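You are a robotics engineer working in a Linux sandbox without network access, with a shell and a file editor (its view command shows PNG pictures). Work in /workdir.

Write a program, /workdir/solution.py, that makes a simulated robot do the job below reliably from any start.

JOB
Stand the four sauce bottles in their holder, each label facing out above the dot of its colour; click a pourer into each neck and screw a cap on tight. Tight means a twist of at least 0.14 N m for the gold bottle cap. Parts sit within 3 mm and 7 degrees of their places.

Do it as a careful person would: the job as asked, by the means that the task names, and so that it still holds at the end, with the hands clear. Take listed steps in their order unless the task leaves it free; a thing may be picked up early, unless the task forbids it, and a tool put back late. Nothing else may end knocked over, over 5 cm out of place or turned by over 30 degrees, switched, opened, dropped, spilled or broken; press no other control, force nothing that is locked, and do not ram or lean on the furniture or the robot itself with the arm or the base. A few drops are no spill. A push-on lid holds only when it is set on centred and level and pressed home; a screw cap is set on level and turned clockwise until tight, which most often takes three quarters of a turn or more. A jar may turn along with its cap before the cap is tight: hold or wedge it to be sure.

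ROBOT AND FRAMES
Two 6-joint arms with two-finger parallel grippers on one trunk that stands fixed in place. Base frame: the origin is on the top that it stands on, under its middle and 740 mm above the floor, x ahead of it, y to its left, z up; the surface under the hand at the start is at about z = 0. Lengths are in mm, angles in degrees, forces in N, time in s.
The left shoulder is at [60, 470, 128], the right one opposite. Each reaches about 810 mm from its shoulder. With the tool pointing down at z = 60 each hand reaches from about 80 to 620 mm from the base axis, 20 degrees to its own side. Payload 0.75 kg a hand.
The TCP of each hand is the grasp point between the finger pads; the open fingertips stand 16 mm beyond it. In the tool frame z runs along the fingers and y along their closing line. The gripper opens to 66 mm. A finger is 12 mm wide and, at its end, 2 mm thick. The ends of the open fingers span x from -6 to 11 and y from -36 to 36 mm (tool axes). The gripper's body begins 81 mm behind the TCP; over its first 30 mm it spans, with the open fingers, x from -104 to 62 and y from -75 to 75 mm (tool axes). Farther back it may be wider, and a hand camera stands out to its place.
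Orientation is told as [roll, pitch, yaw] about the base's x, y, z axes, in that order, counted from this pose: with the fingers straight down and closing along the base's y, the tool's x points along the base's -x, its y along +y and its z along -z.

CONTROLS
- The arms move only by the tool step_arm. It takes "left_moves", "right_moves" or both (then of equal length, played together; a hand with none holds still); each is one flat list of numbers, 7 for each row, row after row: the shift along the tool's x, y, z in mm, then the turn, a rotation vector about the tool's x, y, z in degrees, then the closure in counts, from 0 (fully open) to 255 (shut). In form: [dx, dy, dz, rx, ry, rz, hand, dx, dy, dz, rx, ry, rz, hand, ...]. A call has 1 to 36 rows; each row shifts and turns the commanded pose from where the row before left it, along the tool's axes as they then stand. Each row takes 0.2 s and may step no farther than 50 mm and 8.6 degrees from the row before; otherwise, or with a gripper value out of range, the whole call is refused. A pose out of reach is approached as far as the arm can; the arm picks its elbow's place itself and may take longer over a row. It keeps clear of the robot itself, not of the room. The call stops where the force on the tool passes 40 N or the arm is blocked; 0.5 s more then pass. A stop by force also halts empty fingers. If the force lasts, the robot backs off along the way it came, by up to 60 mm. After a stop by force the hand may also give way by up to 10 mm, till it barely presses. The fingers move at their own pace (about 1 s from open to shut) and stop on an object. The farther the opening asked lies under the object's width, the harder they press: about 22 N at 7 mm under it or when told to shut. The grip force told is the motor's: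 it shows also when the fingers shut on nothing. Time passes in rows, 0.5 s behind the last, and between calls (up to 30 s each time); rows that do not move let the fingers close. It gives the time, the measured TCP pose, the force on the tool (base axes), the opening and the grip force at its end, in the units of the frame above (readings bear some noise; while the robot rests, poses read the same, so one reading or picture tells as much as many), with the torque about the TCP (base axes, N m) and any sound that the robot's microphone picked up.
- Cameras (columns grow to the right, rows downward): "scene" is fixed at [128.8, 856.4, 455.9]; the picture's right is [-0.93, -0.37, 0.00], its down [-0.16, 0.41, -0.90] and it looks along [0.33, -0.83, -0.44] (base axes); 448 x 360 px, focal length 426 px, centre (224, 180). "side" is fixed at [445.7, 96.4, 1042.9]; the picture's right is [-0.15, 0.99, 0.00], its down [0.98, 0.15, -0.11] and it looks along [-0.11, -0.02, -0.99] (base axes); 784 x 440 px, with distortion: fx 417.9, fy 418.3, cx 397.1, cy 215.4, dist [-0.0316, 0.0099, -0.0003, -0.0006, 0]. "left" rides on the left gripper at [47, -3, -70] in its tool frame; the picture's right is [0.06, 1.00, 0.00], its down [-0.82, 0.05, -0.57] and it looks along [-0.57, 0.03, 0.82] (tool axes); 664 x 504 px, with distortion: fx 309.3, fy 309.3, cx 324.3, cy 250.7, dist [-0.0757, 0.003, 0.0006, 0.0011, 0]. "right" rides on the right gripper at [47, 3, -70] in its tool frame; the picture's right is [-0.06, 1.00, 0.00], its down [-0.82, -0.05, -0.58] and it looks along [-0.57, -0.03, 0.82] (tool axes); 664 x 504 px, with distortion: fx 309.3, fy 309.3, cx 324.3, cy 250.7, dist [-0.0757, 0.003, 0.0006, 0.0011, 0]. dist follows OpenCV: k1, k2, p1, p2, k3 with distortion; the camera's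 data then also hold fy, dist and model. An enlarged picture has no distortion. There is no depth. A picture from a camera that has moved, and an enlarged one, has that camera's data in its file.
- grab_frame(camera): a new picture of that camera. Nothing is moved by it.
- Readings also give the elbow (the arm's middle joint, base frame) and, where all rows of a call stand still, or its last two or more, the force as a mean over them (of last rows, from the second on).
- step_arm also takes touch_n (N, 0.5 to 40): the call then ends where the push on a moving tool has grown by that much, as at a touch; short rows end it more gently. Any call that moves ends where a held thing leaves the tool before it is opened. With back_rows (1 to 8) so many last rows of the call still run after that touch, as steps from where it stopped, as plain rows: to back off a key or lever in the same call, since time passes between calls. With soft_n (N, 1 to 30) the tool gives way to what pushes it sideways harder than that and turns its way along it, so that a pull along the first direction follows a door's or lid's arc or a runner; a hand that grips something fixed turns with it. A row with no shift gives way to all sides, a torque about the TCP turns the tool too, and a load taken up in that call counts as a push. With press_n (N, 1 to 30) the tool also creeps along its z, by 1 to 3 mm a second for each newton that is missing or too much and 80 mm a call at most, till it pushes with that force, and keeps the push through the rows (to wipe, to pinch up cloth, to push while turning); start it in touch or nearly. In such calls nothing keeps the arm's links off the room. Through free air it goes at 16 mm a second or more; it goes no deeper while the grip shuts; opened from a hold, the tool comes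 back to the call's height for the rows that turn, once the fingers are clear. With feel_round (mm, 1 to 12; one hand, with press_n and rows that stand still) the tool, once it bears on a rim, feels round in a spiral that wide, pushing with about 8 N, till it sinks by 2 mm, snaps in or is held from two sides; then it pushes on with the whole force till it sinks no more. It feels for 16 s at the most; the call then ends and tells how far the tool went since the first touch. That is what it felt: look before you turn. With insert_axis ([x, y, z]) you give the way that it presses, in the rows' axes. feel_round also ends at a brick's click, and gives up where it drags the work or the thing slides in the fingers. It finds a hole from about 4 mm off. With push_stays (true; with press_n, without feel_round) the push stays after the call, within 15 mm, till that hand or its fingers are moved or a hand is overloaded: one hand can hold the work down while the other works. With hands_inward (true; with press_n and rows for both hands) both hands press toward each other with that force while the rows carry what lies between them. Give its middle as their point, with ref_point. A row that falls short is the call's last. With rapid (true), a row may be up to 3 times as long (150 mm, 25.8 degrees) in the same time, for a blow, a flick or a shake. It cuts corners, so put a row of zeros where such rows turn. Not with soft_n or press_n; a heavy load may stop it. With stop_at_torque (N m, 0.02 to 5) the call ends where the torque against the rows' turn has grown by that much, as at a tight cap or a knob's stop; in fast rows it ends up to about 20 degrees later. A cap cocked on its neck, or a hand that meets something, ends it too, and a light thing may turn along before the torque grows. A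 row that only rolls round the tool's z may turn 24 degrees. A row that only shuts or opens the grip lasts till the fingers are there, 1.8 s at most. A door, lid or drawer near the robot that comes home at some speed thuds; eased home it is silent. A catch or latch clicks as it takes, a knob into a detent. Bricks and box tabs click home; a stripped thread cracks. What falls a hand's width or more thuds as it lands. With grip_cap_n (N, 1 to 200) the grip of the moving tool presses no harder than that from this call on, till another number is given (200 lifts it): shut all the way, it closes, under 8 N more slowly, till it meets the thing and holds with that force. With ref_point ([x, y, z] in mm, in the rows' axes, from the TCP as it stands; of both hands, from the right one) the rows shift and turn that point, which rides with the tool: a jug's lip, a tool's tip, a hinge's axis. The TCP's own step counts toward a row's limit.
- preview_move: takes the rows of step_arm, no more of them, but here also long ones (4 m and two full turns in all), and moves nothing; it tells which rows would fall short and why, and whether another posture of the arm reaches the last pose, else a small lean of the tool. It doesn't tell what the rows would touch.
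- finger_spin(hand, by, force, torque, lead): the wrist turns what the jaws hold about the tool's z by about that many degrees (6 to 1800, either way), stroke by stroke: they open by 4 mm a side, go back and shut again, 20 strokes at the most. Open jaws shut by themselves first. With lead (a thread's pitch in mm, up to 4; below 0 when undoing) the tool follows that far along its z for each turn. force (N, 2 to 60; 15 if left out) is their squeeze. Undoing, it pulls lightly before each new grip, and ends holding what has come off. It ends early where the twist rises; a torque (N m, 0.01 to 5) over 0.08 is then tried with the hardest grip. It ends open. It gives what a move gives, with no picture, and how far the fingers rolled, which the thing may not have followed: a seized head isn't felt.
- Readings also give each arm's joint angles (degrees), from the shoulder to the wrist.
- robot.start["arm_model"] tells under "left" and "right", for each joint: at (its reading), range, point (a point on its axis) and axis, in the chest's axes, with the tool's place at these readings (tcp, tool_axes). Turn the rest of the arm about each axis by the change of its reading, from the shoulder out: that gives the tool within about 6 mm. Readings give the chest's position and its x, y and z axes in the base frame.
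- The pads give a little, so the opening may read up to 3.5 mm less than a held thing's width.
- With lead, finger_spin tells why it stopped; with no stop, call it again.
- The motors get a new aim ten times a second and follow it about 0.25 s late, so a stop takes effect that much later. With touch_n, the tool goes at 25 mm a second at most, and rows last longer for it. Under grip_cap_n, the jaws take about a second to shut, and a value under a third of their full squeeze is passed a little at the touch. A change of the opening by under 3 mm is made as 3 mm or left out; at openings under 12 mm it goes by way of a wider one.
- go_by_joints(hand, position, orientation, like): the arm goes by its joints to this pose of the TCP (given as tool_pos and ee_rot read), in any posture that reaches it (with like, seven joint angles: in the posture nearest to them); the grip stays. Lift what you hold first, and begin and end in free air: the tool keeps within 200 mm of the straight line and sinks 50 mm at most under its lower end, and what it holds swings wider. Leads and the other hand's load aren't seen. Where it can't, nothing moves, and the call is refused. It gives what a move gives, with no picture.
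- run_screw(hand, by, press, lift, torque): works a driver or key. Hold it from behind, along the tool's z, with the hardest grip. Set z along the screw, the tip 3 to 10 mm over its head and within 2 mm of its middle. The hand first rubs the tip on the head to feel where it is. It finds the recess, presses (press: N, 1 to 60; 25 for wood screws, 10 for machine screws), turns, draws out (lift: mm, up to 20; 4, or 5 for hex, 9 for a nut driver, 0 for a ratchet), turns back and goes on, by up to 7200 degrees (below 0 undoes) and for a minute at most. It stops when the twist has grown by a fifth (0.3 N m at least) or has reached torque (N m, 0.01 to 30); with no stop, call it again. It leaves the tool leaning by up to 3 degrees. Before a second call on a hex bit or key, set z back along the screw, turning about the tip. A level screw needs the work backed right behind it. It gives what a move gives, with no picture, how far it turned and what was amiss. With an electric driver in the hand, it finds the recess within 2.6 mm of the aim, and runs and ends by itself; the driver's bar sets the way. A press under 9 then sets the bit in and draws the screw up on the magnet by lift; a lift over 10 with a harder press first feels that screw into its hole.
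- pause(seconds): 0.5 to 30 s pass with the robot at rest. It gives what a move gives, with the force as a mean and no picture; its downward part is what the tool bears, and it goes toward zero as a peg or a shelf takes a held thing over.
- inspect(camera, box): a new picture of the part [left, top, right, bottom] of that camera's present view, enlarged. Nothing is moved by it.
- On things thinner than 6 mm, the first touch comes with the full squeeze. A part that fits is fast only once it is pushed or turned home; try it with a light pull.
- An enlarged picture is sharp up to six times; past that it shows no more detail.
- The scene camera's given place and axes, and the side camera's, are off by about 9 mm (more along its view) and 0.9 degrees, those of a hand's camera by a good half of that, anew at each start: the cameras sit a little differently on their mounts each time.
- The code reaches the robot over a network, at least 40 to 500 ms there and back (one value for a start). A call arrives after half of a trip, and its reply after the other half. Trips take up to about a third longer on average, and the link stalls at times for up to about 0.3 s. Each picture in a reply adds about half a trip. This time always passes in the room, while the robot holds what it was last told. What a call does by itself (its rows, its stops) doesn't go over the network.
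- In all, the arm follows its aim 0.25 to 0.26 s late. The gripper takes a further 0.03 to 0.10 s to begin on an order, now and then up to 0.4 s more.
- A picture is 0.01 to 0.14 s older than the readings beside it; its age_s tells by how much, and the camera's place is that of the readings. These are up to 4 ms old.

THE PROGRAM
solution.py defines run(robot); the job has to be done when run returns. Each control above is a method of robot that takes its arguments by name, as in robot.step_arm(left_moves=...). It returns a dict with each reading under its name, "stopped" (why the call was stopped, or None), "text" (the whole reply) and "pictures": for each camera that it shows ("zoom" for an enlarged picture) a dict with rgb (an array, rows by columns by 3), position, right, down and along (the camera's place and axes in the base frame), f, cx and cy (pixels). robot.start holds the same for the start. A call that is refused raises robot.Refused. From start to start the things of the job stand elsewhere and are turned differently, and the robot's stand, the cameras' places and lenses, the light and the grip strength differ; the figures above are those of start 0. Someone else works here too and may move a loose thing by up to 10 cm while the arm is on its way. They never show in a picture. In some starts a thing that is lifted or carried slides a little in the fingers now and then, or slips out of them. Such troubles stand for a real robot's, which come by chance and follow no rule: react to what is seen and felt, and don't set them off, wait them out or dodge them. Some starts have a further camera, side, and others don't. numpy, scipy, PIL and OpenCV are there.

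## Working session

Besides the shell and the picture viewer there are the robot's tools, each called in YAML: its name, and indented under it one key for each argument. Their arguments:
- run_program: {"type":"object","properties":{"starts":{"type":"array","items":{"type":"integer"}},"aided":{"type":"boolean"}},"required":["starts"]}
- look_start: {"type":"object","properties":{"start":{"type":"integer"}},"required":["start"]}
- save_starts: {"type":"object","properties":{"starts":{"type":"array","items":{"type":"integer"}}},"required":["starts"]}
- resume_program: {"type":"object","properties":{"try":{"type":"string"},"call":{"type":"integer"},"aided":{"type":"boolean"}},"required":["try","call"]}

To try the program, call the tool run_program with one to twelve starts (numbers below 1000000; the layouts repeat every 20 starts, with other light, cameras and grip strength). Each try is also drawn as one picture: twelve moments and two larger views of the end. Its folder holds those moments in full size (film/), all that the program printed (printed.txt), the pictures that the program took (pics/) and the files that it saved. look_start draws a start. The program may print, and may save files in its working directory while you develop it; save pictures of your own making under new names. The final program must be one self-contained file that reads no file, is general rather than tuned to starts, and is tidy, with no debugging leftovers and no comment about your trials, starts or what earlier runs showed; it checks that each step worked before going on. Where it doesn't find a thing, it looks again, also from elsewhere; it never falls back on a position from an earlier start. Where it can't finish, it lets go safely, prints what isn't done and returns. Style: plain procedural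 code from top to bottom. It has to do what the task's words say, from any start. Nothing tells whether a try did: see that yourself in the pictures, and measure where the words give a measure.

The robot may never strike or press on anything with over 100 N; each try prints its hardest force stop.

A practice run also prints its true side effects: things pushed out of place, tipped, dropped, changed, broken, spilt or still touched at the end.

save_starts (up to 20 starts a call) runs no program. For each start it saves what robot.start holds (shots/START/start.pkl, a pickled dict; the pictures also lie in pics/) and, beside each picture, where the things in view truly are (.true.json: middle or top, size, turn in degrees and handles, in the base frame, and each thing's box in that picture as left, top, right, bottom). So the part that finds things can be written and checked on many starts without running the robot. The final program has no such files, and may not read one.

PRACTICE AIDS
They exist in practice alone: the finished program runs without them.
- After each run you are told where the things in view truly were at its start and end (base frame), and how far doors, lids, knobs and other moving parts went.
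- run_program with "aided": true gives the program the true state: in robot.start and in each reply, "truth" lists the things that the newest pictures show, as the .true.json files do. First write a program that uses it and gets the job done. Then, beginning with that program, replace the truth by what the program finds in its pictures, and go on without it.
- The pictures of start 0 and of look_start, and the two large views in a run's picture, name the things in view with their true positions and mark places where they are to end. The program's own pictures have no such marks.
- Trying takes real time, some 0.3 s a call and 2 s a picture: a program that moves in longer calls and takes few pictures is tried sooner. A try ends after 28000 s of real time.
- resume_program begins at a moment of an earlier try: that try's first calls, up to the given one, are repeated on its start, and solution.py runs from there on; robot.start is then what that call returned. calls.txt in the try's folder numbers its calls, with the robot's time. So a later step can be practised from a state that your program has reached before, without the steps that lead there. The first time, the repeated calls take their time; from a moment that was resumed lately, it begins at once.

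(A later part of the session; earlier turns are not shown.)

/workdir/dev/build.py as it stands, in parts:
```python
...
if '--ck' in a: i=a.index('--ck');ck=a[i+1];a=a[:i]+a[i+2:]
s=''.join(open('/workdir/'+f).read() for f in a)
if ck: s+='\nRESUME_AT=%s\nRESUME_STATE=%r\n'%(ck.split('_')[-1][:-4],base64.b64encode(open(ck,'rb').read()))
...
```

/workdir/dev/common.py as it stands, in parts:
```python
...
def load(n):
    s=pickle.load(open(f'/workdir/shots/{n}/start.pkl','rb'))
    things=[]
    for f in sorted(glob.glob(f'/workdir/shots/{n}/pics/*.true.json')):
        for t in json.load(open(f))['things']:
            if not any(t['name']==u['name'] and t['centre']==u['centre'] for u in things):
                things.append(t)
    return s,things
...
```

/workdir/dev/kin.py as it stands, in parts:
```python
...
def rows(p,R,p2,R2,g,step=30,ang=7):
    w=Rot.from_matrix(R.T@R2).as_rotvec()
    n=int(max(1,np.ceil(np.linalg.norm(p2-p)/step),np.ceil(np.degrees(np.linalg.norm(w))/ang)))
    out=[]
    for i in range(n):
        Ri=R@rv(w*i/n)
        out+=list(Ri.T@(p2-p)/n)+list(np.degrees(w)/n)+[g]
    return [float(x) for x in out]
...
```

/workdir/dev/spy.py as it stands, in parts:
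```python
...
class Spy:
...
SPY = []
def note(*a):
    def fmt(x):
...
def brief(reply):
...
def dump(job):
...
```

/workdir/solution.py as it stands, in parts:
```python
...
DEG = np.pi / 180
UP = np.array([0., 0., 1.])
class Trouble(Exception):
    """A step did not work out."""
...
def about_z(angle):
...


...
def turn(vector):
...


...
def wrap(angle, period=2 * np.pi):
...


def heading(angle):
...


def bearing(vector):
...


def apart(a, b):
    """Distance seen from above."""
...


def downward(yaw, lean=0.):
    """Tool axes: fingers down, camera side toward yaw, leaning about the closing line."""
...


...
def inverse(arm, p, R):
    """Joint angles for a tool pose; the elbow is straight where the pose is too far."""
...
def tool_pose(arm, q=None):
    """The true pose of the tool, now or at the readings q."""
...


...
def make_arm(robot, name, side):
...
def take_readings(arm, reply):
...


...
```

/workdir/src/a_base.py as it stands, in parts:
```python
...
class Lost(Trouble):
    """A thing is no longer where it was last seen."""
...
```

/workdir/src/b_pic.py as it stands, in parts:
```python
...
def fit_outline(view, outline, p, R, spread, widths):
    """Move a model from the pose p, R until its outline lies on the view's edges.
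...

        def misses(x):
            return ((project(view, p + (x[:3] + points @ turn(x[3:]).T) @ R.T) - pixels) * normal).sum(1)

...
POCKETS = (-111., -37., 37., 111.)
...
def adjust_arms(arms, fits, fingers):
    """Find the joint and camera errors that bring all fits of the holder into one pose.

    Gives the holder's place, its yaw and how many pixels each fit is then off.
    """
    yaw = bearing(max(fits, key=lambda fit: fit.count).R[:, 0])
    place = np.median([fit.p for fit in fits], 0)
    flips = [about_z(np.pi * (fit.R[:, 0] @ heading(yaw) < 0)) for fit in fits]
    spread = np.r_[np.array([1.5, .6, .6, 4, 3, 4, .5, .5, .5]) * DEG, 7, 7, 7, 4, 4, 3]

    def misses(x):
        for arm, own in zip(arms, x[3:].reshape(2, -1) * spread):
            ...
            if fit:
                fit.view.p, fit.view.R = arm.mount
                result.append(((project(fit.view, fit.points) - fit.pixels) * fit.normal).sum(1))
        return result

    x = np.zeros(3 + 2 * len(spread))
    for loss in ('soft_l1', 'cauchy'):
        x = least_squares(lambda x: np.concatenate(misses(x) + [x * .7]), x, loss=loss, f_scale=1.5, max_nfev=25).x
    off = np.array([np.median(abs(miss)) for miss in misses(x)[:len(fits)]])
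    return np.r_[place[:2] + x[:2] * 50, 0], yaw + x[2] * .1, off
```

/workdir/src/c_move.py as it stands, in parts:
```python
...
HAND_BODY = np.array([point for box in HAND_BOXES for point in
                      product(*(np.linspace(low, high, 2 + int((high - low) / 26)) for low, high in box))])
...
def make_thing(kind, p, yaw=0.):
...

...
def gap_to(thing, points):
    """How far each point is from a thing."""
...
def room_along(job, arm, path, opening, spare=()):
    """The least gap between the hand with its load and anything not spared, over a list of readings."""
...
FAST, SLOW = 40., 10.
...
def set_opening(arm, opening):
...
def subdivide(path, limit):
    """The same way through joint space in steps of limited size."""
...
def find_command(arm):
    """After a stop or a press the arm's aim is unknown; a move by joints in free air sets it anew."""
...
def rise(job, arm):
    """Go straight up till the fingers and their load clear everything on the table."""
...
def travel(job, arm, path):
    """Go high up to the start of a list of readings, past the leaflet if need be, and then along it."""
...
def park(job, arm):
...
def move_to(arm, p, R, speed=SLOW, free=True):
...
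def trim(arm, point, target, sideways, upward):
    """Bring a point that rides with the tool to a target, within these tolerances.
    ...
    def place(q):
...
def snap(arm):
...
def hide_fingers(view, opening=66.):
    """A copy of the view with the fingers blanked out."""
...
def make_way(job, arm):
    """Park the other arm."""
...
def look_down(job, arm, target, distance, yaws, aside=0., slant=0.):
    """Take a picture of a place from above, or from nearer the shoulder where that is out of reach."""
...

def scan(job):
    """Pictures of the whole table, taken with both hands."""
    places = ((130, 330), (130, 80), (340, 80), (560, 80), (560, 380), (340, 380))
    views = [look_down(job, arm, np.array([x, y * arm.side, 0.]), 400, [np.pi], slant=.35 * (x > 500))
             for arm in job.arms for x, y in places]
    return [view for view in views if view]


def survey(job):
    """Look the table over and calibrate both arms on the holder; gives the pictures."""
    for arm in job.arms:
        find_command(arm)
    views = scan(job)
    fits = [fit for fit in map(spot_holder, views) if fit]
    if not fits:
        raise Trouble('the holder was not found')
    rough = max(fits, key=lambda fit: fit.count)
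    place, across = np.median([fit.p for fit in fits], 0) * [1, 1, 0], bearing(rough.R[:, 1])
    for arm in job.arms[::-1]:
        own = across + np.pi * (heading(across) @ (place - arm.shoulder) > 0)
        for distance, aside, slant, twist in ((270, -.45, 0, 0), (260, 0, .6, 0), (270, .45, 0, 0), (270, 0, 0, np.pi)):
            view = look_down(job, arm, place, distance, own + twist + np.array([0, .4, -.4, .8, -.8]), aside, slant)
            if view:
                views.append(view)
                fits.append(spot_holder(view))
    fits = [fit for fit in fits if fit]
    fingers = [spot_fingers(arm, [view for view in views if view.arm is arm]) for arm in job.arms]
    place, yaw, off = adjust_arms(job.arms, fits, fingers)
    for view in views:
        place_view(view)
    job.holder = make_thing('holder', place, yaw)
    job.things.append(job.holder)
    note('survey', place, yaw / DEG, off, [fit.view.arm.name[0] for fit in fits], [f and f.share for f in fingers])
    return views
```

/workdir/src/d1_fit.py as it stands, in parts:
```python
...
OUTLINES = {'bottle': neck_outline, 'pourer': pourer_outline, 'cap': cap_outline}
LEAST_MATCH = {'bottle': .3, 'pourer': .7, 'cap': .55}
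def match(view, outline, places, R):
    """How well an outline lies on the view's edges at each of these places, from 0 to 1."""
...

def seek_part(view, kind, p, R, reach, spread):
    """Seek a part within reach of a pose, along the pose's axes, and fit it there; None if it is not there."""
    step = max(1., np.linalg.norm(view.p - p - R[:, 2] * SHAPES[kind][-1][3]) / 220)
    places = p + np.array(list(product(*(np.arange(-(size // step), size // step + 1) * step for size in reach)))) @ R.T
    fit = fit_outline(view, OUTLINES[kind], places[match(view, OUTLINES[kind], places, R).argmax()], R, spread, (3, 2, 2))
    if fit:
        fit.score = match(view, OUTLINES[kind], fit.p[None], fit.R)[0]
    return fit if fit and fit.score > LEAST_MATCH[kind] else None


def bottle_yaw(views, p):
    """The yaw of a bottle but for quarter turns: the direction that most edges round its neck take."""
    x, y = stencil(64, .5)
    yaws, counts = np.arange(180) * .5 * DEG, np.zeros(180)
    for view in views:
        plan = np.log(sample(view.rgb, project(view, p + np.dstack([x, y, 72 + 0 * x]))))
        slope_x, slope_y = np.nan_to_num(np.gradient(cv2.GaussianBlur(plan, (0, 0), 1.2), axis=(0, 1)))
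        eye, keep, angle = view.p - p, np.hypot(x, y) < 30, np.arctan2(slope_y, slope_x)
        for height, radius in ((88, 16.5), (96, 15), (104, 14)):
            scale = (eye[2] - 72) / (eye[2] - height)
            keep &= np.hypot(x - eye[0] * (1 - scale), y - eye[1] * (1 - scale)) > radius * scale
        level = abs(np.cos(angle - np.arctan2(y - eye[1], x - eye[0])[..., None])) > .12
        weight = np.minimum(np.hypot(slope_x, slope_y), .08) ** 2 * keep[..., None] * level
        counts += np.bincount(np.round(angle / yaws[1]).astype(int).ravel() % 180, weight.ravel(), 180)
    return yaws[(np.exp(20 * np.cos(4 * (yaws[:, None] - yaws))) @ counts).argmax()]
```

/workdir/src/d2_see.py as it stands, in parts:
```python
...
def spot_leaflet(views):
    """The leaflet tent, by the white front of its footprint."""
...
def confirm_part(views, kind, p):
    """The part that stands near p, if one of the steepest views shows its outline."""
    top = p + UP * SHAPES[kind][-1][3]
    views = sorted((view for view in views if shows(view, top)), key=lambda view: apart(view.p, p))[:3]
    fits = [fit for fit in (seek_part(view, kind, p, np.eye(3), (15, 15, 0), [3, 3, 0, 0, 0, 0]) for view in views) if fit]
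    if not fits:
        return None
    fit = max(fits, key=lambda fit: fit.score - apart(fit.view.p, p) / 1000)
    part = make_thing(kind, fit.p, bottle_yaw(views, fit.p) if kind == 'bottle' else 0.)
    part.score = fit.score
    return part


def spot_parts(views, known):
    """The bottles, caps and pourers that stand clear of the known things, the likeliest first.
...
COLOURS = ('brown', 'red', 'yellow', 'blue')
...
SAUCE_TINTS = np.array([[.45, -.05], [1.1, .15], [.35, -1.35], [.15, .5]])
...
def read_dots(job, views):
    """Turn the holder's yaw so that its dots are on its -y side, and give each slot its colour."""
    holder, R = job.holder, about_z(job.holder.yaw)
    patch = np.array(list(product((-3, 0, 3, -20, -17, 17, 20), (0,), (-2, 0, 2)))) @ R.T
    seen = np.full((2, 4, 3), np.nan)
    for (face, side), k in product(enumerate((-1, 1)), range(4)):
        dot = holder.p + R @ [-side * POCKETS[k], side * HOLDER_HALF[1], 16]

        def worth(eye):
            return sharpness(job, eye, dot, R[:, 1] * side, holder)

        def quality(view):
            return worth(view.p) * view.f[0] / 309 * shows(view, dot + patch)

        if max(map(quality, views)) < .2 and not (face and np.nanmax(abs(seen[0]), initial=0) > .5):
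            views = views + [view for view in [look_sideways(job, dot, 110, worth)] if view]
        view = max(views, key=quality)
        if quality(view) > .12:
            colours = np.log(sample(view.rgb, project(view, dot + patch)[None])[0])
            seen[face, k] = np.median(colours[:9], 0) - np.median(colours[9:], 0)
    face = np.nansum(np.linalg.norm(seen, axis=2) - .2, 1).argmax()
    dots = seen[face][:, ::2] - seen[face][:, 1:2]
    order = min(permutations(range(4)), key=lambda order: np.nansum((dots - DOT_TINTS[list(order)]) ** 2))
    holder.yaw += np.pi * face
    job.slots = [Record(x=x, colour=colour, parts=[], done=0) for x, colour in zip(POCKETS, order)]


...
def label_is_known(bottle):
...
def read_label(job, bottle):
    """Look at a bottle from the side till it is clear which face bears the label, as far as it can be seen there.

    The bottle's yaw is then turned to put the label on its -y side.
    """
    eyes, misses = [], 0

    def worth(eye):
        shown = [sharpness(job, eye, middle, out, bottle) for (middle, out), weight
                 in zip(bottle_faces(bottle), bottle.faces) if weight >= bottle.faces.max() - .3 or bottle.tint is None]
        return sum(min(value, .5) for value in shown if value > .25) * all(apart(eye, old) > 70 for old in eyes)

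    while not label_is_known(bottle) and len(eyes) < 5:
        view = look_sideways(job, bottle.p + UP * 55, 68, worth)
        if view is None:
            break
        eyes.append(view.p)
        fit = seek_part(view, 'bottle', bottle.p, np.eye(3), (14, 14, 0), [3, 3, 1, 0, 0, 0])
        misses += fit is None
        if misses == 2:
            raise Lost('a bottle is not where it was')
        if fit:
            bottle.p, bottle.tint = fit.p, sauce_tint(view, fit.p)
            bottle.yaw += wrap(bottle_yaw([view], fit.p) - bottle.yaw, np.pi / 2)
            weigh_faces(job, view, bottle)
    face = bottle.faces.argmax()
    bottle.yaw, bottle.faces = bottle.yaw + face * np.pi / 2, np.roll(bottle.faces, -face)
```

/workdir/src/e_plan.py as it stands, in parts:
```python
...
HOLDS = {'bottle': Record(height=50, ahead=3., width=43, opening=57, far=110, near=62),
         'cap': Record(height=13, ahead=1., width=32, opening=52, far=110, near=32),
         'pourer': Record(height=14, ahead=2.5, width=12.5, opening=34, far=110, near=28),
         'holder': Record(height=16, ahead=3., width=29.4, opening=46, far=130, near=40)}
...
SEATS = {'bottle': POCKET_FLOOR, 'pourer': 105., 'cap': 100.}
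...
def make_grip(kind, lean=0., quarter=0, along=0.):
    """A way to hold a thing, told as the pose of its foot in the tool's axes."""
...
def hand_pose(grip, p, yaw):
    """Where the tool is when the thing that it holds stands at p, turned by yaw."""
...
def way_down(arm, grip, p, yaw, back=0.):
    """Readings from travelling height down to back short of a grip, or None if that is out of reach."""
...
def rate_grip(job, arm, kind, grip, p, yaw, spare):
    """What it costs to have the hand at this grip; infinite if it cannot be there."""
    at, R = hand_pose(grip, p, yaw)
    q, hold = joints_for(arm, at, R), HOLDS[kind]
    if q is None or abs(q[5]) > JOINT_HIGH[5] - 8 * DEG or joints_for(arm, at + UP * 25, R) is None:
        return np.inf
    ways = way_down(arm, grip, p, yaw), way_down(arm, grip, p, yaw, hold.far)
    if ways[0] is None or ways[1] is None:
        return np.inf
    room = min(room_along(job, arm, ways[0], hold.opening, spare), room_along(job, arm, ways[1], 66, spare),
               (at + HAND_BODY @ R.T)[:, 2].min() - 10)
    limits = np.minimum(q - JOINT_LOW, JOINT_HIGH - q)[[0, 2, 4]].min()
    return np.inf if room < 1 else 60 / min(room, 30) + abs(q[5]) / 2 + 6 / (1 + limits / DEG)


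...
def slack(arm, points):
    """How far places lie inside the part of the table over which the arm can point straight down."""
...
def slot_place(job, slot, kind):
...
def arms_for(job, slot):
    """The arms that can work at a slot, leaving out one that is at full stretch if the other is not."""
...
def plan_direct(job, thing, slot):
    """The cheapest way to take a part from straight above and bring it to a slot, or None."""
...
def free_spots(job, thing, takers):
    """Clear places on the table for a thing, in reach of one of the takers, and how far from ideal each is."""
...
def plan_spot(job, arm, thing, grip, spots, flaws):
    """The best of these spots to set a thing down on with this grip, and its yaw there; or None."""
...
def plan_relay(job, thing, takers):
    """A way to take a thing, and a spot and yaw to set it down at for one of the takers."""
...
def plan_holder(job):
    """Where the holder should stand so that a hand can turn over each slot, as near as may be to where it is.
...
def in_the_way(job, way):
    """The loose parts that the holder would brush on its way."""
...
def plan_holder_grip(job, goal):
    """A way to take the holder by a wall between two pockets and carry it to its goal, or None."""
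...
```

```bash
cd /workdir; python3 - <<'E'
s=open('src/d1_fit.py').read()
a=s.index('def seek_part'); b=s.index('def bottle_yaw')
s=s[:a]+'''def seek_outline(view, outline, p, R, reach, spread):
    """Seek an outline within reach of a pose, along the pose's axes, and fit it there."""
    step = max(1., np.linalg.norm(view.p - p) / 260)
    places = p + np.array(list(product(*(np.arange(-(size // step), size // step + 1) * step for size in reach)))) @ R.T
    fit = fit_outline(view, outline, places[match(view, outline, places, R).argmax()], R, spread, (3, 2, 2))
    if fit:
        fit.score = match(view, outline, fit.p[None], fit.R)[0]
    return fit


def seek_part(view, kind, p, reach, rise=0.):
    """The fit of an upright part within reach of a place and within rise of its height, or None."""
    fit = seek_outline(view, OUTLINES[kind], p, np.eye(3), (reach, reach, rise * (rise > 3)), [3, 3, rise, 0, 0, 0])
    return fit if fit and fit.score > LEAST_MATCH[kind] else None


'''+s[b:]
open('src/d1_fit.py','w').write(s)
s=open('src/d2_see.py').read()
s=s.replace("seek_part(view, kind, p, np.eye(3), (15, 15, 0), [3, 3, 0, 0, 0, 0])","seek_part(view, kind, p, 15)")
s=s.replace("seek_part(view, 'bottle', bottle.p, np.eye(3), (14, 14, 0), [3, 3, 1, 0, 0, 0])","seek_part(view, 'bottle', bottle.p, 14)")
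s=s.replace("if weight >= bottle.faces.max() - .3 or bottle.tint is None]","if weight > bottle.faces.max() - .2]")
s=s.replace("job.slots = [Record(x=x, colour=colour, parts=[], done=0)","job.slots = [Record(x=x, colour=colour, parts={}, done=[])")
open('src/d2_see.py','w').write(s)
s=open('src/e_plan.py').read()
s=s.replace('''    room = min(room_along(job, arm, ways[0], hold.opening, spare), room_along(job, arm, ways[1], 66, spare),
               (at + HAND_BODY @ R.T)[:, 2].min() - 10)
''','''    approach = subdivide([ways[1][-1], q], 3 * DEG)
    room = min(room_along(job, arm, [*ways[0], *approach], hold.opening, spare), room_along(job, arm, ways[1], 66, spare),
               (at + HAND_BODY @ R.T)[:, 2].min() - 10)
''')
open('src/e_plan.py','w').write(s)
s=open('src/c_move.py').read()
s=s.replace('''def scan(job):
    """Pictures of the whole table, taken with both hands."""
    places = ((130, 330), (130, 80), (340, 80), (560, 80), (560, 380), (340, 380))
    views = [look_down(job, arm, np.array([x, y * arm.side, 0.]), 400, [np.pi], slant=.35 * (x > 500))
''','''def scan(job, aside=0.):
    """Pictures of the whole table, taken with both hands."""
    places = ((130, 330), (130, 80), (340, 80), (560, 80), (560, 380), (340, 380))
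    views = [look_down(job, arm, np.array([x, y * arm.side, 0.]), 400, [np.pi + aside], aside, .35 * (x > 500))
''')
s=s.replace("    note('survey', place, yaw / DEG, off, [fit.view.arm.name[0] for fit in fits], [f and f.share for f in fingers])\n","")
s=s.replace("    place, yaw, off = adjust_arms(job.arms, fits, fingers)","    place, yaw = adjust_arms(job.arms, fits, fingers)")
open('src/c_move.py','w').write(s)
s=open('src/b_pic.py').read()
s=s.replace('''    off = np.array([np.median(abs(miss)) for miss in misses(x)[:len(fits)]])
    return np.r_[place[:2] + x[:2] * 50, 0], yaw + x[2] * .1, off''','''    misses(x)
    return np.r_[place[:2] + x[:2] * 50, 0], yaw + x[2] * .1''')
s=s.replace("Gives the holder's place, its yaw and how many pixels each fit is then off.","Gives the holder's place and yaw.")
open('src/b_pic.py','w').write(s)
E
cat > src/f_job.py <<'E'


# ---------------------------------------------------------------- keeping track

def on_holder(job, thing):
    return thing.kind in SEATS and gap_to(job.holder, np.r_[thing.p[:2], 0][None])[0] < 0


def loose_parts(job, kind):
    fitted = [slot.parts[kind] for slot in job.slots if kind in slot.parts]
    return [thing for thing in job.things if thing.kind == kind and not any(thing is other for other in fitted)]


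def shift_holder(job, p, yaw):
    """Give the holder a new pose; what stands in it goes along."""
    holder, carried = job.holder, [arm.load for arm in job.arms]
    for thing in job.things:
        if on_holder(job, thing) and not any(thing is other for other in carried):
            thing.p, thing.yaw = p + about_z(yaw - holder.yaw) @ (thing.p - holder.p), thing.yaw + yaw - holder.yaw
    holder.p, holder.yaw = p, yaw


def locate(job, view, thing, reach, rise=0.):
    """Correct a thing's pose from a view."""
    if thing is job.holder:
        fit = fit_outline(view, holder_outline, thing.p * [1, 1, 0], about_z(thing.yaw),
                          [reach, reach, 2, .005, .005, .05], (12, 8, 5, 3, 2, 2))
        if fit and fit.count > 40:
            return shift_holder(job, fit.p, thing.yaw + wrap(bearing(fit.R[:, 0]) - thing.yaw))
    else:
        fit = seek_part(view, thing.kind, thing.p, reach, rise)
        if fit:
            thing.p = fit.p
            if thing.kind == 'bottle' and not on_holder(job, thing):
                turned = wrap(bottle_yaw([view], fit.p) - thing.yaw, np.pi / 2)
                thing.yaw += turned
                if abs(turned) > 12 * DEG and label_is_known(thing):
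                    thing.faces, thing.tint = np.zeros(4), None
                    raise Trouble('a bottle has been turned')
            return None
    raise Lost(f'a {thing.kind} is not where it was')


def locate_neighbours(job, view, thing):
    for other in job.things:
        if other.kind in SEATS and other is not thing and not on_holder(job, other) and apart(other.p, thing.p) < 140:
            fit = seek_part(view, other.kind, other.p, 10)
            if fit and fit.score > .7:
                other.p = fit.p


def take_stock(job, views):
    """List the loose parts anew from pictures of the whole table; looks again from elsewhere if some are missing."""
    kept = [thing for thing in job.things if thing.kind not in SEATS or on_holder(job, thing)]
    wanted = {kind: len(POCKETS) - sum(thing.kind == kind for thing in kept) for kind in SEATS}
    found = spot_parts(views, kept)
    if any(sum(part.kind == kind for part in found) < count for kind, count in wanted.items()):
        more = [hide_fingers(view) for view in scan(job, .4)]
        found += spot_parts(more, kept + found)
    for part in (part for kind, count in wanted.items() for part in [part for part in found if part.kind == kind][:count]):
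        for old in job.things:
            turned = wrap(part.yaw - old.yaw, np.pi / 2)
            if old.kind == part.kind == 'bottle' and apart(old.p, part.p) < 8 and abs(turned) < 8 * DEG:
                part.yaw, part.faces, part.tint = old.yaw, old.faces, old.tint
        kept.append(part)
    job.things = kept


def look_over(job):
    """Find the holder and the loose parts again."""
    views = [hide_fingers(view) for view in scan(job)]
    fits = [fit for fit in map(spot_holder, views) if fit]
    if fits:
        fit = max(fits, key=lambda fit: fit.count)
        shift_holder(job, fit.p * [1, 1, 0], job.holder.yaw + wrap(bearing(fit.R[:, 0]) - job.holder.yaw, np.pi))
    take_stock(job, views)


# ---------------------------------------------------------------- taking and leaving

PAD = np.array([3., 0., 11.])


def holds(arm, kind):
    return abs(arm.width - HOLDS[kind].width) < 4.5


def load_pose(arm):
    p, R = tool_pose(arm)
    return p + R @ arm.grip.p, bearing((R @ arm.grip.R)[:, 0])


def measure_load(arm, view):
    """Correct the pose of the held part in the hand."""
    kind, grip, (p, R) = arm.load.kind, arm.grip, tool_pose(arm)

    def outline(eye):
        return [(grip.p - PAD + points @ grip.R.T, tangents @ grip.R.T, look)
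                for points, tangents, look in OUTLINES[kind](grip.R.T @ (eye + PAD - grip.p))]

    if not holds(arm, kind):
        raise Lost(f'a {kind} has slipped out of the fingers')
    fit = seek_outline(view, outline, p + R @ PAD, R, (6, 1, 10), [3, .7, 3, 0, .01, 0])
    if fit and fit.score > LEAST_MATCH[kind] * .7:
        arm.grip = Record(p=R.T @ (fit.p + fit.R @ (grip.p - PAD) - p), R=R.T @ fit.R @ grip.R)


def close_in(job, arm, thing, grip, yaw):
    """From just above a thing, put the fingers round it and shut them."""
    at, R = hand_pose(grip, thing.p, yaw)
    move_to(arm, at, R)
    trim(arm, PAD, at + R @ PAD, 1.2, 1.5 if thing.kind == 'pourer' else 3)
    set_opening(arm, 0)
    if not holds(arm, thing.kind):
        raise Lost(f'the fingers missed a {thing.kind}')
    arm.grip = grip


def pick_up(job, way):
    arm, thing, hold = way.arm, way.thing, HOLDS[way.thing.kind]

    def yaw():
        return thing.yaw if thing.kind in ('bottle', 'holder') else way.yaw

    make_way(job, arm)
    arm.opening = 66.
    travel(job, arm, way_down(arm, way.grip, thing.p, yaw(), hold.far))
    view = hide_fingers(snap(arm))
    locate(job, view, thing, 18)
    locate_neighbours(job, view, thing)
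    if rate_grip(job, arm, thing.kind, way.grip, thing.p, yaw(), [thing]) == np.inf:
        raise Trouble(f'there is no room for the hand at a {thing.kind}')
    at, R = hand_pose(way.grip, thing.p, yaw())
    arm.opening = hold.opening
    move_to(arm, at - R[:, 2] * hold.near, R, FAST / 2)
    locate(job, hide_fingers(snap(arm), arm.width), thing, 6, 2.5)
    close_in(job, arm, thing, way.grip, yaw())
    arm.load = thing


def carry_to(job, arm, p, yaw, height):
    """Bring the held thing to this height above a place and take a picture there."""
    path = way_down(arm, arm.grip, p + UP * height, yaw) or way_down(arm, arm.grip, p, yaw, height)
    if path is None:
        raise Trouble(f'a place is out of the {arm.name} arm\'s reach')
    travel(job, arm, path)
    view = snap(arm)
    measure_load(arm, view)
    return view


def lower_to(arm, p, yaw, free=True):
    move_to(arm, *hand_pose(arm.grip, p, yaw), free=free)


def let_go(arm, opening):
    """Open the fingers and draw back a little, so that the hand does not sink as its push is released."""
    if arm.load is not None:
        arm.load.p, arm.load.yaw = load_pose(arm)
    arm.load, arm.opening, unknown = None, opening, arm.command is None
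    step(arm, [[0, 0, back, 0, 0, 0] for back in (-6 * unknown, 0, 0, 0, 0, -16, -16)])
    arm.command = None


def set_down(job, arm, spot, yaw):
    thing = arm.load
    carry_to(job, arm, spot, yaw, 35)
    lower_to(arm, spot - 2 * UP, yaw, free=False)
    let_go(arm, HOLDS[thing.kind].opening)
    thing.p[2] = 0
    rise(job, arm)
    if not label_is_known(thing):
        thing.tint = None


def relay(job, things, takers):
    """Set the first of these things that can be fetched down where one of its takers can grip it from straight above."""
    for thing, arms in zip(things, takers):
        plan = plan_relay(job, thing, arms)
        if plan:
            pick_up(job, plan[0])
            return set_down(job, plan[0].arm, *plan[1:])
    raise Lost(f'no way was found to fetch a {things[0].kind}')


def bring_holder_in_reach(job):
    """Move the holder, if need be, to where a hand can turn over each slot."""
    stations = plan_holder(job)
    if not stations:
        return
    goal, job.things = stations[-1], job.things + stations
    try:
        for thing in in_the_way(job, stations):
            relay(job, [thing], [job.arms])
    finally:
        job.things = job.things[:-len(stations)]
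    way = plan_holder_grip(job, goal)
    if way is None:
        raise Trouble('no way was found to move the holder')
    pick_up(job, way)
    arm = way.arm
    for station in [job.holder] + stations:
        move_to(arm, *hand_pose(arm.grip, station.p + 6 * UP, station.yaw), free=False)
    lower_to(arm, goal.p - UP, goal.yaw, free=False)
    let_go(arm, HOLDS['holder'].opening)
    rise(job, arm)
    locate(job, hide_fingers(snap(arm), arm.width), job.holder, 10)
    if min(slack(arms_for(job, slot)[0], slot_place(job, slot, 'cap')) for slot in job.slots) < 3:
        raise Trouble('the holder is still out of reach')


# ---------------------------------------------------------------- the three steps

def stand_bottle(job, way, slot):
    arm, bottle = way.arm, way.thing
    pick_up(job, way)
    for _ in range(3):
        locate(job, carry_to(job, arm, slot_place(job, slot, 'bottle'), job.holder.yaw, 80), job.holder, 10)
        lower_to(arm, slot_place(job, slot, 'bottle') + 32 * UP, job.holder.yaw)
        view = snap(arm)
        measure_load(arm, view)
        locate(job, view, job.holder, 3)
        seat = slot_place(job, slot, 'bottle')
        trim(arm, arm.grip.p, seat + 32 * UP, 1, 4)
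        lower_to(arm, seat - 2 * UP, job.holder.yaw, free=False)
        measure_load(arm, snap(arm))
        if load_pose(arm)[0][2] < seat[2] + 6:
            break
    else:
        raise Trouble('a bottle does not go into its pocket')
    let_go(arm, 54)
    rise(job, arm)
    bottle.p = seat
    locate(job, hide_fingers(snap(arm), arm.width), bottle, 6)
    bottle.faces = np.array([.25, 0, 0, 0])
    read_label(job, bottle)
    if abs(wrap(bottle.yaw - job.holder.yaw)) > 40 * DEG:
        raise Trouble('a label does not face out')
    bottle.p, bottle.yaw = seat, job.holder.yaw
    slot.parts['bottle'] = bottle


def unwound_yaw(arm, p):
    """The hand's yaw over a place at which the wrist has its longest clockwise turn ahead."""
    return inverse(arm, np.r_[p[:2], 150], downward(0))[5] - arm.joint_errors[5] + 160 * DEG


def hold_over(job, arm, base, height):
    """Centre the held part this high above its seat on another part; gives the seat and the yaw."""
    yaw = unwound_yaw(arm, base.p)
    rise_to_seat = UP * (SEATS[arm.load.kind] - SEATS[base.kind])
    view = carry_to(job, arm, base.p + rise_to_seat - 24 * heading(yaw), yaw, 50)
    locate(job, view, base, 14, 2)
    seat = base.p + rise_to_seat
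    lower_to(arm, seat + 42 * UP, yaw)
    lower_to(arm, seat + height * UP, yaw)
    measure_load(arm, snap(arm))
    trim(arm, arm.grip.p, seat + height * UP, .7, 2.5)
    return seat, yaw


def click_pourer(job, way, slot):
    arm, pourer = way.arm, way.thing
    pick_up(job, way)
    seat, _ = hold_over(job, arm, slot.parts['bottle'], 14)
    for force in (20, 28):
        clicked = 'snap' in str(step(arm, np.zeros((10, 6)), press_n=force, feel_round=3).get('heard'))
        if clicked:
            break
    let_go(arm, 40)
    find_command(arm)
    locate(job, hide_fingers(snap(arm), arm.width), pourer, 8, 8)
    if not clicked and pourer.p[2] > seat[2] + 1.5:
        raise Trouble('a pourer has not clicked home')
    slot.parts['pourer'] = pourer


def roll(arm, angle, rate, lead=0., **options):
    """Turn the hand about its own axis, rate at most in a row, going lead along it for each turn."""
    count = int(np.clip(np.ceil(abs(angle) / rate), 1, 36))
    reply = step(arm, [[0, 0, lead * angle / count / (2 * np.pi), 0, 0, angle / count / DEG]] * count, **options)
    arm.command = None
    return reply


def twist(arm):
    """One clockwise stroke with a cap in the fingers; tells whether the cap then stands a firm twist."""
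    if not roll(arm, 152 * DEG - arm.q[5], 9 * DEG, 3, stop_at_torque=.25)['stopped']:
        return False
    for _ in range(3):
        reply = step(arm, [[0, 0, 0, 0, 0, 2]] * 2 + [[0] * 6] * 2)
        if reply[arm.name + '_ft_torque'][2] > .3:
            roll(arm, -3 * DEG, 3 * DEG)
            return True
    return False


def regrip_cap(job, arm, cap, wrist):
    """Let go of a cap, turn the wrist to this reading above it and see where the cap is."""
    cap.p = load_pose(arm)[0]
    let_go(arm, 48)
    roll(arm, wrist - arm.q[5], 23 * DEG)
    find_command(arm)
    locate(job, hide_fingers(snap(arm), arm.width), cap, 5, 9)


def grip_cap(job, arm, cap):
    close_in(job, arm, cap, make_grip('cap'), bearing(tool_pose(arm)[1][:, 0]))


def set_cap_on(job, way, slot):
    arm = way.arm
    pick_up(job, way)
    seat, yaw = hold_over(job, arm, slot.parts['pourer'], 20)
    lower_to(arm, seat + 7 * UP, yaw, free=False)
    slot.parts['cap'], arm.load = way.thing, None
    screw_tight(job, arm, slot)


def resume_cap(job, slot):
    """Take hold again of a cap that sits on its neck, and screw it on."""
    cap = slot.parts['cap']
    arm = max(job.arms, key=lambda arm: slack(arm, cap.p))
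    make_way(job, arm)
    arm.opening = 48
    travel(job, arm, way_down(arm, make_grip('cap'), cap.p, unwound_yaw(arm, cap.p), 40))
    locate(job, hide_fingers(snap(arm), arm.width), cap, 10, 9)
    grip_cap(job, arm, cap)
    screw_tight(job, arm, slot)


def screw_tight(job, arm, slot):
    cap, home = slot.parts['cap'], slot.parts['pourer'].p[2] + SEATS['cap'] - SEATS['pourer']
    for _ in range(9):
        tight = twist(arm)
        regrip_cap(job, arm, cap, -160 * DEG)
        if tight and cap.p[2] < home + 4:
            return
        if tight:
            roll(arm, 150 * DEG - arm.q[5], 23 * DEG)
            find_command(arm)
            grip_cap(job, arm, cap)
            roll(arm, -160 * DEG - arm.q[5], 12 * DEG, 3)
            regrip_cap(job, arm, cap, -160 * DEG)
        grip_cap(job, arm, cap)
    raise Trouble('a cap does not come tight')


# ---------------------------------------------------------------- the job

STEPS = {'bottle': stand_bottle, 'pourer': click_pourer, 'cap': set_cap_on}
PATIENCE = 14


def pair_up(job, kind, slots):
    """Which loose part may go to which of these slots."""
    parts = loose_parts(job, kind)
    if kind != 'bottle':
        return list(product(parts, slots))
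    for bottle in parts:
        if bottle.tint is None:
            read_label(job, bottle)
    parts = [bottle for bottle in parts if bottle.tint is not None]
    return min((list(zip(parts, order)) for order in permutations(slots, len(parts))), default=[],
               key=lambda pairs: sum(np.linalg.norm(bottle.tint - SAUCE_TINTS[slot.colour]) for bottle, slot in pairs))


def advance(job, kind, slots):
    """Fit a part of this kind at one of these slots, or bring one nearer."""
    for slot in slots:
        if kind in slot.parts:
            resume_cap(job, slot)
            return slot.done.append(kind)
    pairs = pair_up(job, kind, slots)
    if not pairs:
        raise Lost(f'no {kind} was found')
    options = [(plan_direct(job, part, slot), slot) for part, slot in pairs if kind != 'bottle' or label_is_known(part)]
    options = [(way, slot) for way, slot in options if way]
    if not options:
        pairs.sort(key=lambda pair: min(apart(pair[0].p, arm.shoulder) for arm in arms_for(job, pair[1])))
        return relay(job, [part for part, _ in pairs], [arms_for(job, slot) for _, slot in pairs])
    way, slot = min(options, key=lambda option: option[0].cost + apart(option[0].thing.p, option[0].arm.shoulder) / 80)
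    STEPS[kind](job, way, slot)
    return slot.done.append(kind)


def free_hands(job):
    """Set down what a hand still holds, and lift both hands clear."""
    for arm in job.arms:
        if arm.load is not None and arm.load is not job.holder and holds(arm, arm.load.kind):
            found = plan_spot(job, arm, arm.load, arm.grip, *free_spots(job, arm.load, [arm]))
            if found:
                set_down(job, arm, *found)
        if arm.opening == 0:
            let_go(arm, min(arm.width + 16, 66))
        rise(job, arm)


def persist(job, action, *arguments):
    """Do an action; after a trouble get ready to try again. Tells whether it went well."""
    try:
        if job.unsettled:
            free_hands(job)
        if job.lost:
            look_over(job)
        job.unsettled = job.lost = False
        action(job, *arguments)
        return True
    except (Trouble, job.refused) as trouble:
        job.troubles.append(str(trouble))
        dropped = any(arm.load is not None and not holds(arm, arm.load.kind) for arm in job.arms)
        job.unsettled, job.lost = True, job.lost or dropped or isinstance(trouble, Lost)
        return False


def get_bearings(job):
    views = [hide_fingers(view) for view in survey(job)]
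    job.things += spot_leaflet(views[:12])
    take_stock(job, views[:12])
    read_dots(job, views)


def park_both(job):
    for arm in job.arms:
        arm.opening = 66.
        park(job, arm)


def run(robot):
    job = Record(arms=[make_arm(robot, 'left', 1), make_arm(robot, 'right', -1)], things=[make_thing('post', (0, 0, 0))],
                 slots=[], troubles=[], unsettled=False, lost=False, refused=robot.Refused)
    for action in (get_bearings, bring_holder_in_reach):
        any(persist(job, action) for _ in range(3))
    for level, kind in enumerate(STEPS):
        while len(job.troubles) < PATIENCE and any(len(slot.done) == level for slot in job.slots):
            persist(job, advance, kind, [slot for slot in job.slots if len(slot.done) == level])
    job.lost = False
    any(persist(job, park_both) for _ in range(3))
    undone = [f'the {kind} at the {COLOURS[slot.colour]} dot' for slot in job.slots for kind in STEPS if kind not in slot.done]
    if undone or not job.slots:
        print('Not done:', ', '.join(undone) or 'everything', '- last trouble:', job.troubles[-1])
    else:
        print('Done: four bottles stand in the holder, with pourers clicked in and caps tight.')
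E
cat > dev/watch.py <<'E'

# ---- logging only: compares the program's own estimates with the truth
KINDS = {'holder': 'holder', 'sauce bottle': 'bottle', 'pourer': 'pourer', 'cap': 'cap', 'leaflet': 'leaflet'}
W = Record(job=None, shift=np.zeros(3))
def truth_near(kind, p):
    c = [t for t in SPY[0].truth or [] if any(t['name'].endswith(k) and v == kind for k, v in KINDS.items())]
    if not c: return None
    def foot(t): return np.r_[t['centre'][:2], t['foot_top_z'][0]] + W.shift
    t = min(c, key=lambda t: np.linalg.norm(foot(t) - p))
    return Record(p=foot(t), yaw=t['yaw'] * DEG, tilt=t['tilt'], name=t['name'])
def versus(kind, p, yaw=None):
    t = truth_near(kind, p)
    if t is None: return ''
    return 'err %s tilt %s' % ((p - t.p).round(1), t.tilt) + ('' if yaw is None or kind in ('cap', 'pourer') else ' dyaw %.0f' % (wrap(yaw - t.yaw) / DEG))
def watch(name, before=None, after=None):
    f = globals()[name]
    def g(*a, **k):
        if before: before(*a, **k)
        r = f(*a, **k)
        if after: after(r, *a, **k)
        return r
    globals()[name] = g
    for key, value in STEPS.items():
        if value is f: STEPS[key] = g
def after_survey(r, job):
    h = [t for c in SPY[0].calls for t in c[3].get('truth') or [] if t['name'].endswith('holder')]
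    if h: W.shift = job.shift = job.holder.p - np.r_[h[0]['centre'][:2], 0]
    note('survey', job.holder.p, job.holder.yaw / DEG, 'shift', W.shift)
watch('survey', after=after_survey)
watch('take_stock', after=lambda r, job, views: note('stock', ' '.join('%s(%.0f,%.0f)' % (t.kind[0], *t.p[:2]) for t in job.things)))
watch('read_dots', after=lambda r, job, views: note('dots', job.holder.yaw / DEG, [s.colour for s in job.slots]))
watch('read_label', after=lambda r, job, b: note('label', b.p, b.faces, b.tint, versus('bottle', b.p, b.yaw)))
watch('pick_up', before=lambda job, w: note('PICK', w.thing.kind, w.arm.name, w.thing.p, 'lean %.0f cost %.0f' % (np.arcsin(np.hypot(*w.grip.R[2, :2])) / DEG, w.cost)))
watch('set_down', before=lambda job, arm, spot, yaw: note('SET DOWN', spot))
watch('seek_outline', after=lambda r, *a: setattr(W, 'score', r and round(float(r.score), 2)))
watch('fit_outline', after=lambda r, *a: setattr(W, 'count', r and (int(r.count), round(float(r.share), 2))))
watch('locate', after=lambda r, job, view, t, reach, rise=0: note('  locate', t.kind, t.p, W.count if t.kind == 'holder' else W.score, versus(t.kind, t.p, t.yaw)))
watch('measure_load', after=lambda r, arm, view: note('  in hand', arm.grip.p, 'lean %.1f' % (np.arcsin(np.hypot(*(tool_pose(arm)[1] @ arm.grip.R)[2, :2])) / DEG), W.score, 'w', arm.width, 'at', load_pose(arm)[0], versus(arm.load.kind, *load_pose(arm))))
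watch('trim', before=lambda *a: setattr(W, 'n', SPY[0].n), after=lambda r, *a: note('  trim', r, SPY[0].n - W.n))
watch('close_in', after=lambda r, job, arm, *a: note('  closed', arm.width, SPY[0].calls[-1][3][arm.name + '_grasp_force']))
watch('let_go', before=lambda arm, o: note('  let go at', load_pose(arm)[0] if hasattr(arm, 'grip') else '', SPY[0].calls[-1][3].get(arm.name + '_force')))
def after_step(r, arm, rows, **k):
    if r['stopped'] or r.get('heard') or k or (len(rows) == 4 and rows[0][5] == 2):
        note('  step', k, 'roll %.0f' % (arm.q[5] / DEG), 'foot', load_pose(arm)[0] if hasattr(arm, 'grip') else '', 'tq %.2f' % r[arm.name + '_ft_torque'][2], 'w', arm.width, brief(r)[:330])
watch('step', after=after_step)
def after_persist(ok, job, action, *a):
    if not ok: note('TROUBLE', job.troubles[-1], getattr(W, 'score', None), getattr(W, 'count', None))
    clock = [c[3]['clock'] for c in SPY[0].calls if 'clock' in c[3]]
    note('== done', [len(s.done) for s in job.slots], 'clock', clock[-1] if clock else 0)
    checkpoint(job, '')
def before_persist(job, *a):
    if W.job is None and 'RESUME_AT' in globals():
        vars(job).update(vars(pickle.loads(base64.b64decode(RESUME_STATE)))); job.refused = SPY[0].Refused; W.shift = getattr(job, 'shift', W.shift)
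        for arm in job.arms: arm.robot = SPY[0]; take_readings(arm, SPY[0].start)
        globals()['get_bearings'] = lambda job: None
    W.job = SPY[0].job = job
watch('persist', before=before_persist, after=after_persist)
if 'RESUME_FLAG' in globals(): get_bearings = lambda job: None
def state_of(job):
    c = Record(**{k: v for k, v in vars(job).items() if k != 'refused'}); robots = [a.robot for a in job.arms]
    for a in job.arms: a.robot = None
    s = pickle.dumps(c)
    for a, r in zip(job.arms, robots): a.robot = r
    return s
def checkpoint(job, tag):
    last = [c for c in SPY[0].calls if 'left_tool_pos' in c[3]]
    if last: open('ck_%d.pkl' % last[-1][0], 'wb').write(state_of(job))
plain_run = run
def run(robot):
    spy = Spy(robot, globals().get('RESUME_AT', 0)); SPY.append(spy)
    try:
        plain_run(spy)
    except Exception:
        note(traceback.format_exc()); print(traceback.format_exc())
    print('troubles:', W.job.troubles)
    dump(W.job)
E
python3 - <<'E'
s=open('/workdir/dev/build.py').read()
s=s.replace("s=''.join(open('/workdir/'+f).read() for f in a)","s=''.join(('\\nRESUME_FLAG=1\\n' if ck and 'watch' in f else '')+open('/workdir/'+f).read() for f in a)")
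open('/workdir/dev/build.py','w').write(s)
E
cat > mk.sh <<'E'
#!/bin/bash
# mk.sh [plain|--ck file]
cd /workdir
if [ "$1" = plain ]; then python3 dev/build.py src/*.py; else python3 dev/build.py src/*.py dev/spy.py dev/watch.py "$@"; fi
E
chmod +x mk.sh; ./mk.sh; python3 -m pyflakes solution.py 2>&1 | head; python3 -c "import solution"; wc -l solution.py
```

```text
python3.13: No module named pyflakes
1783 solution.py
```

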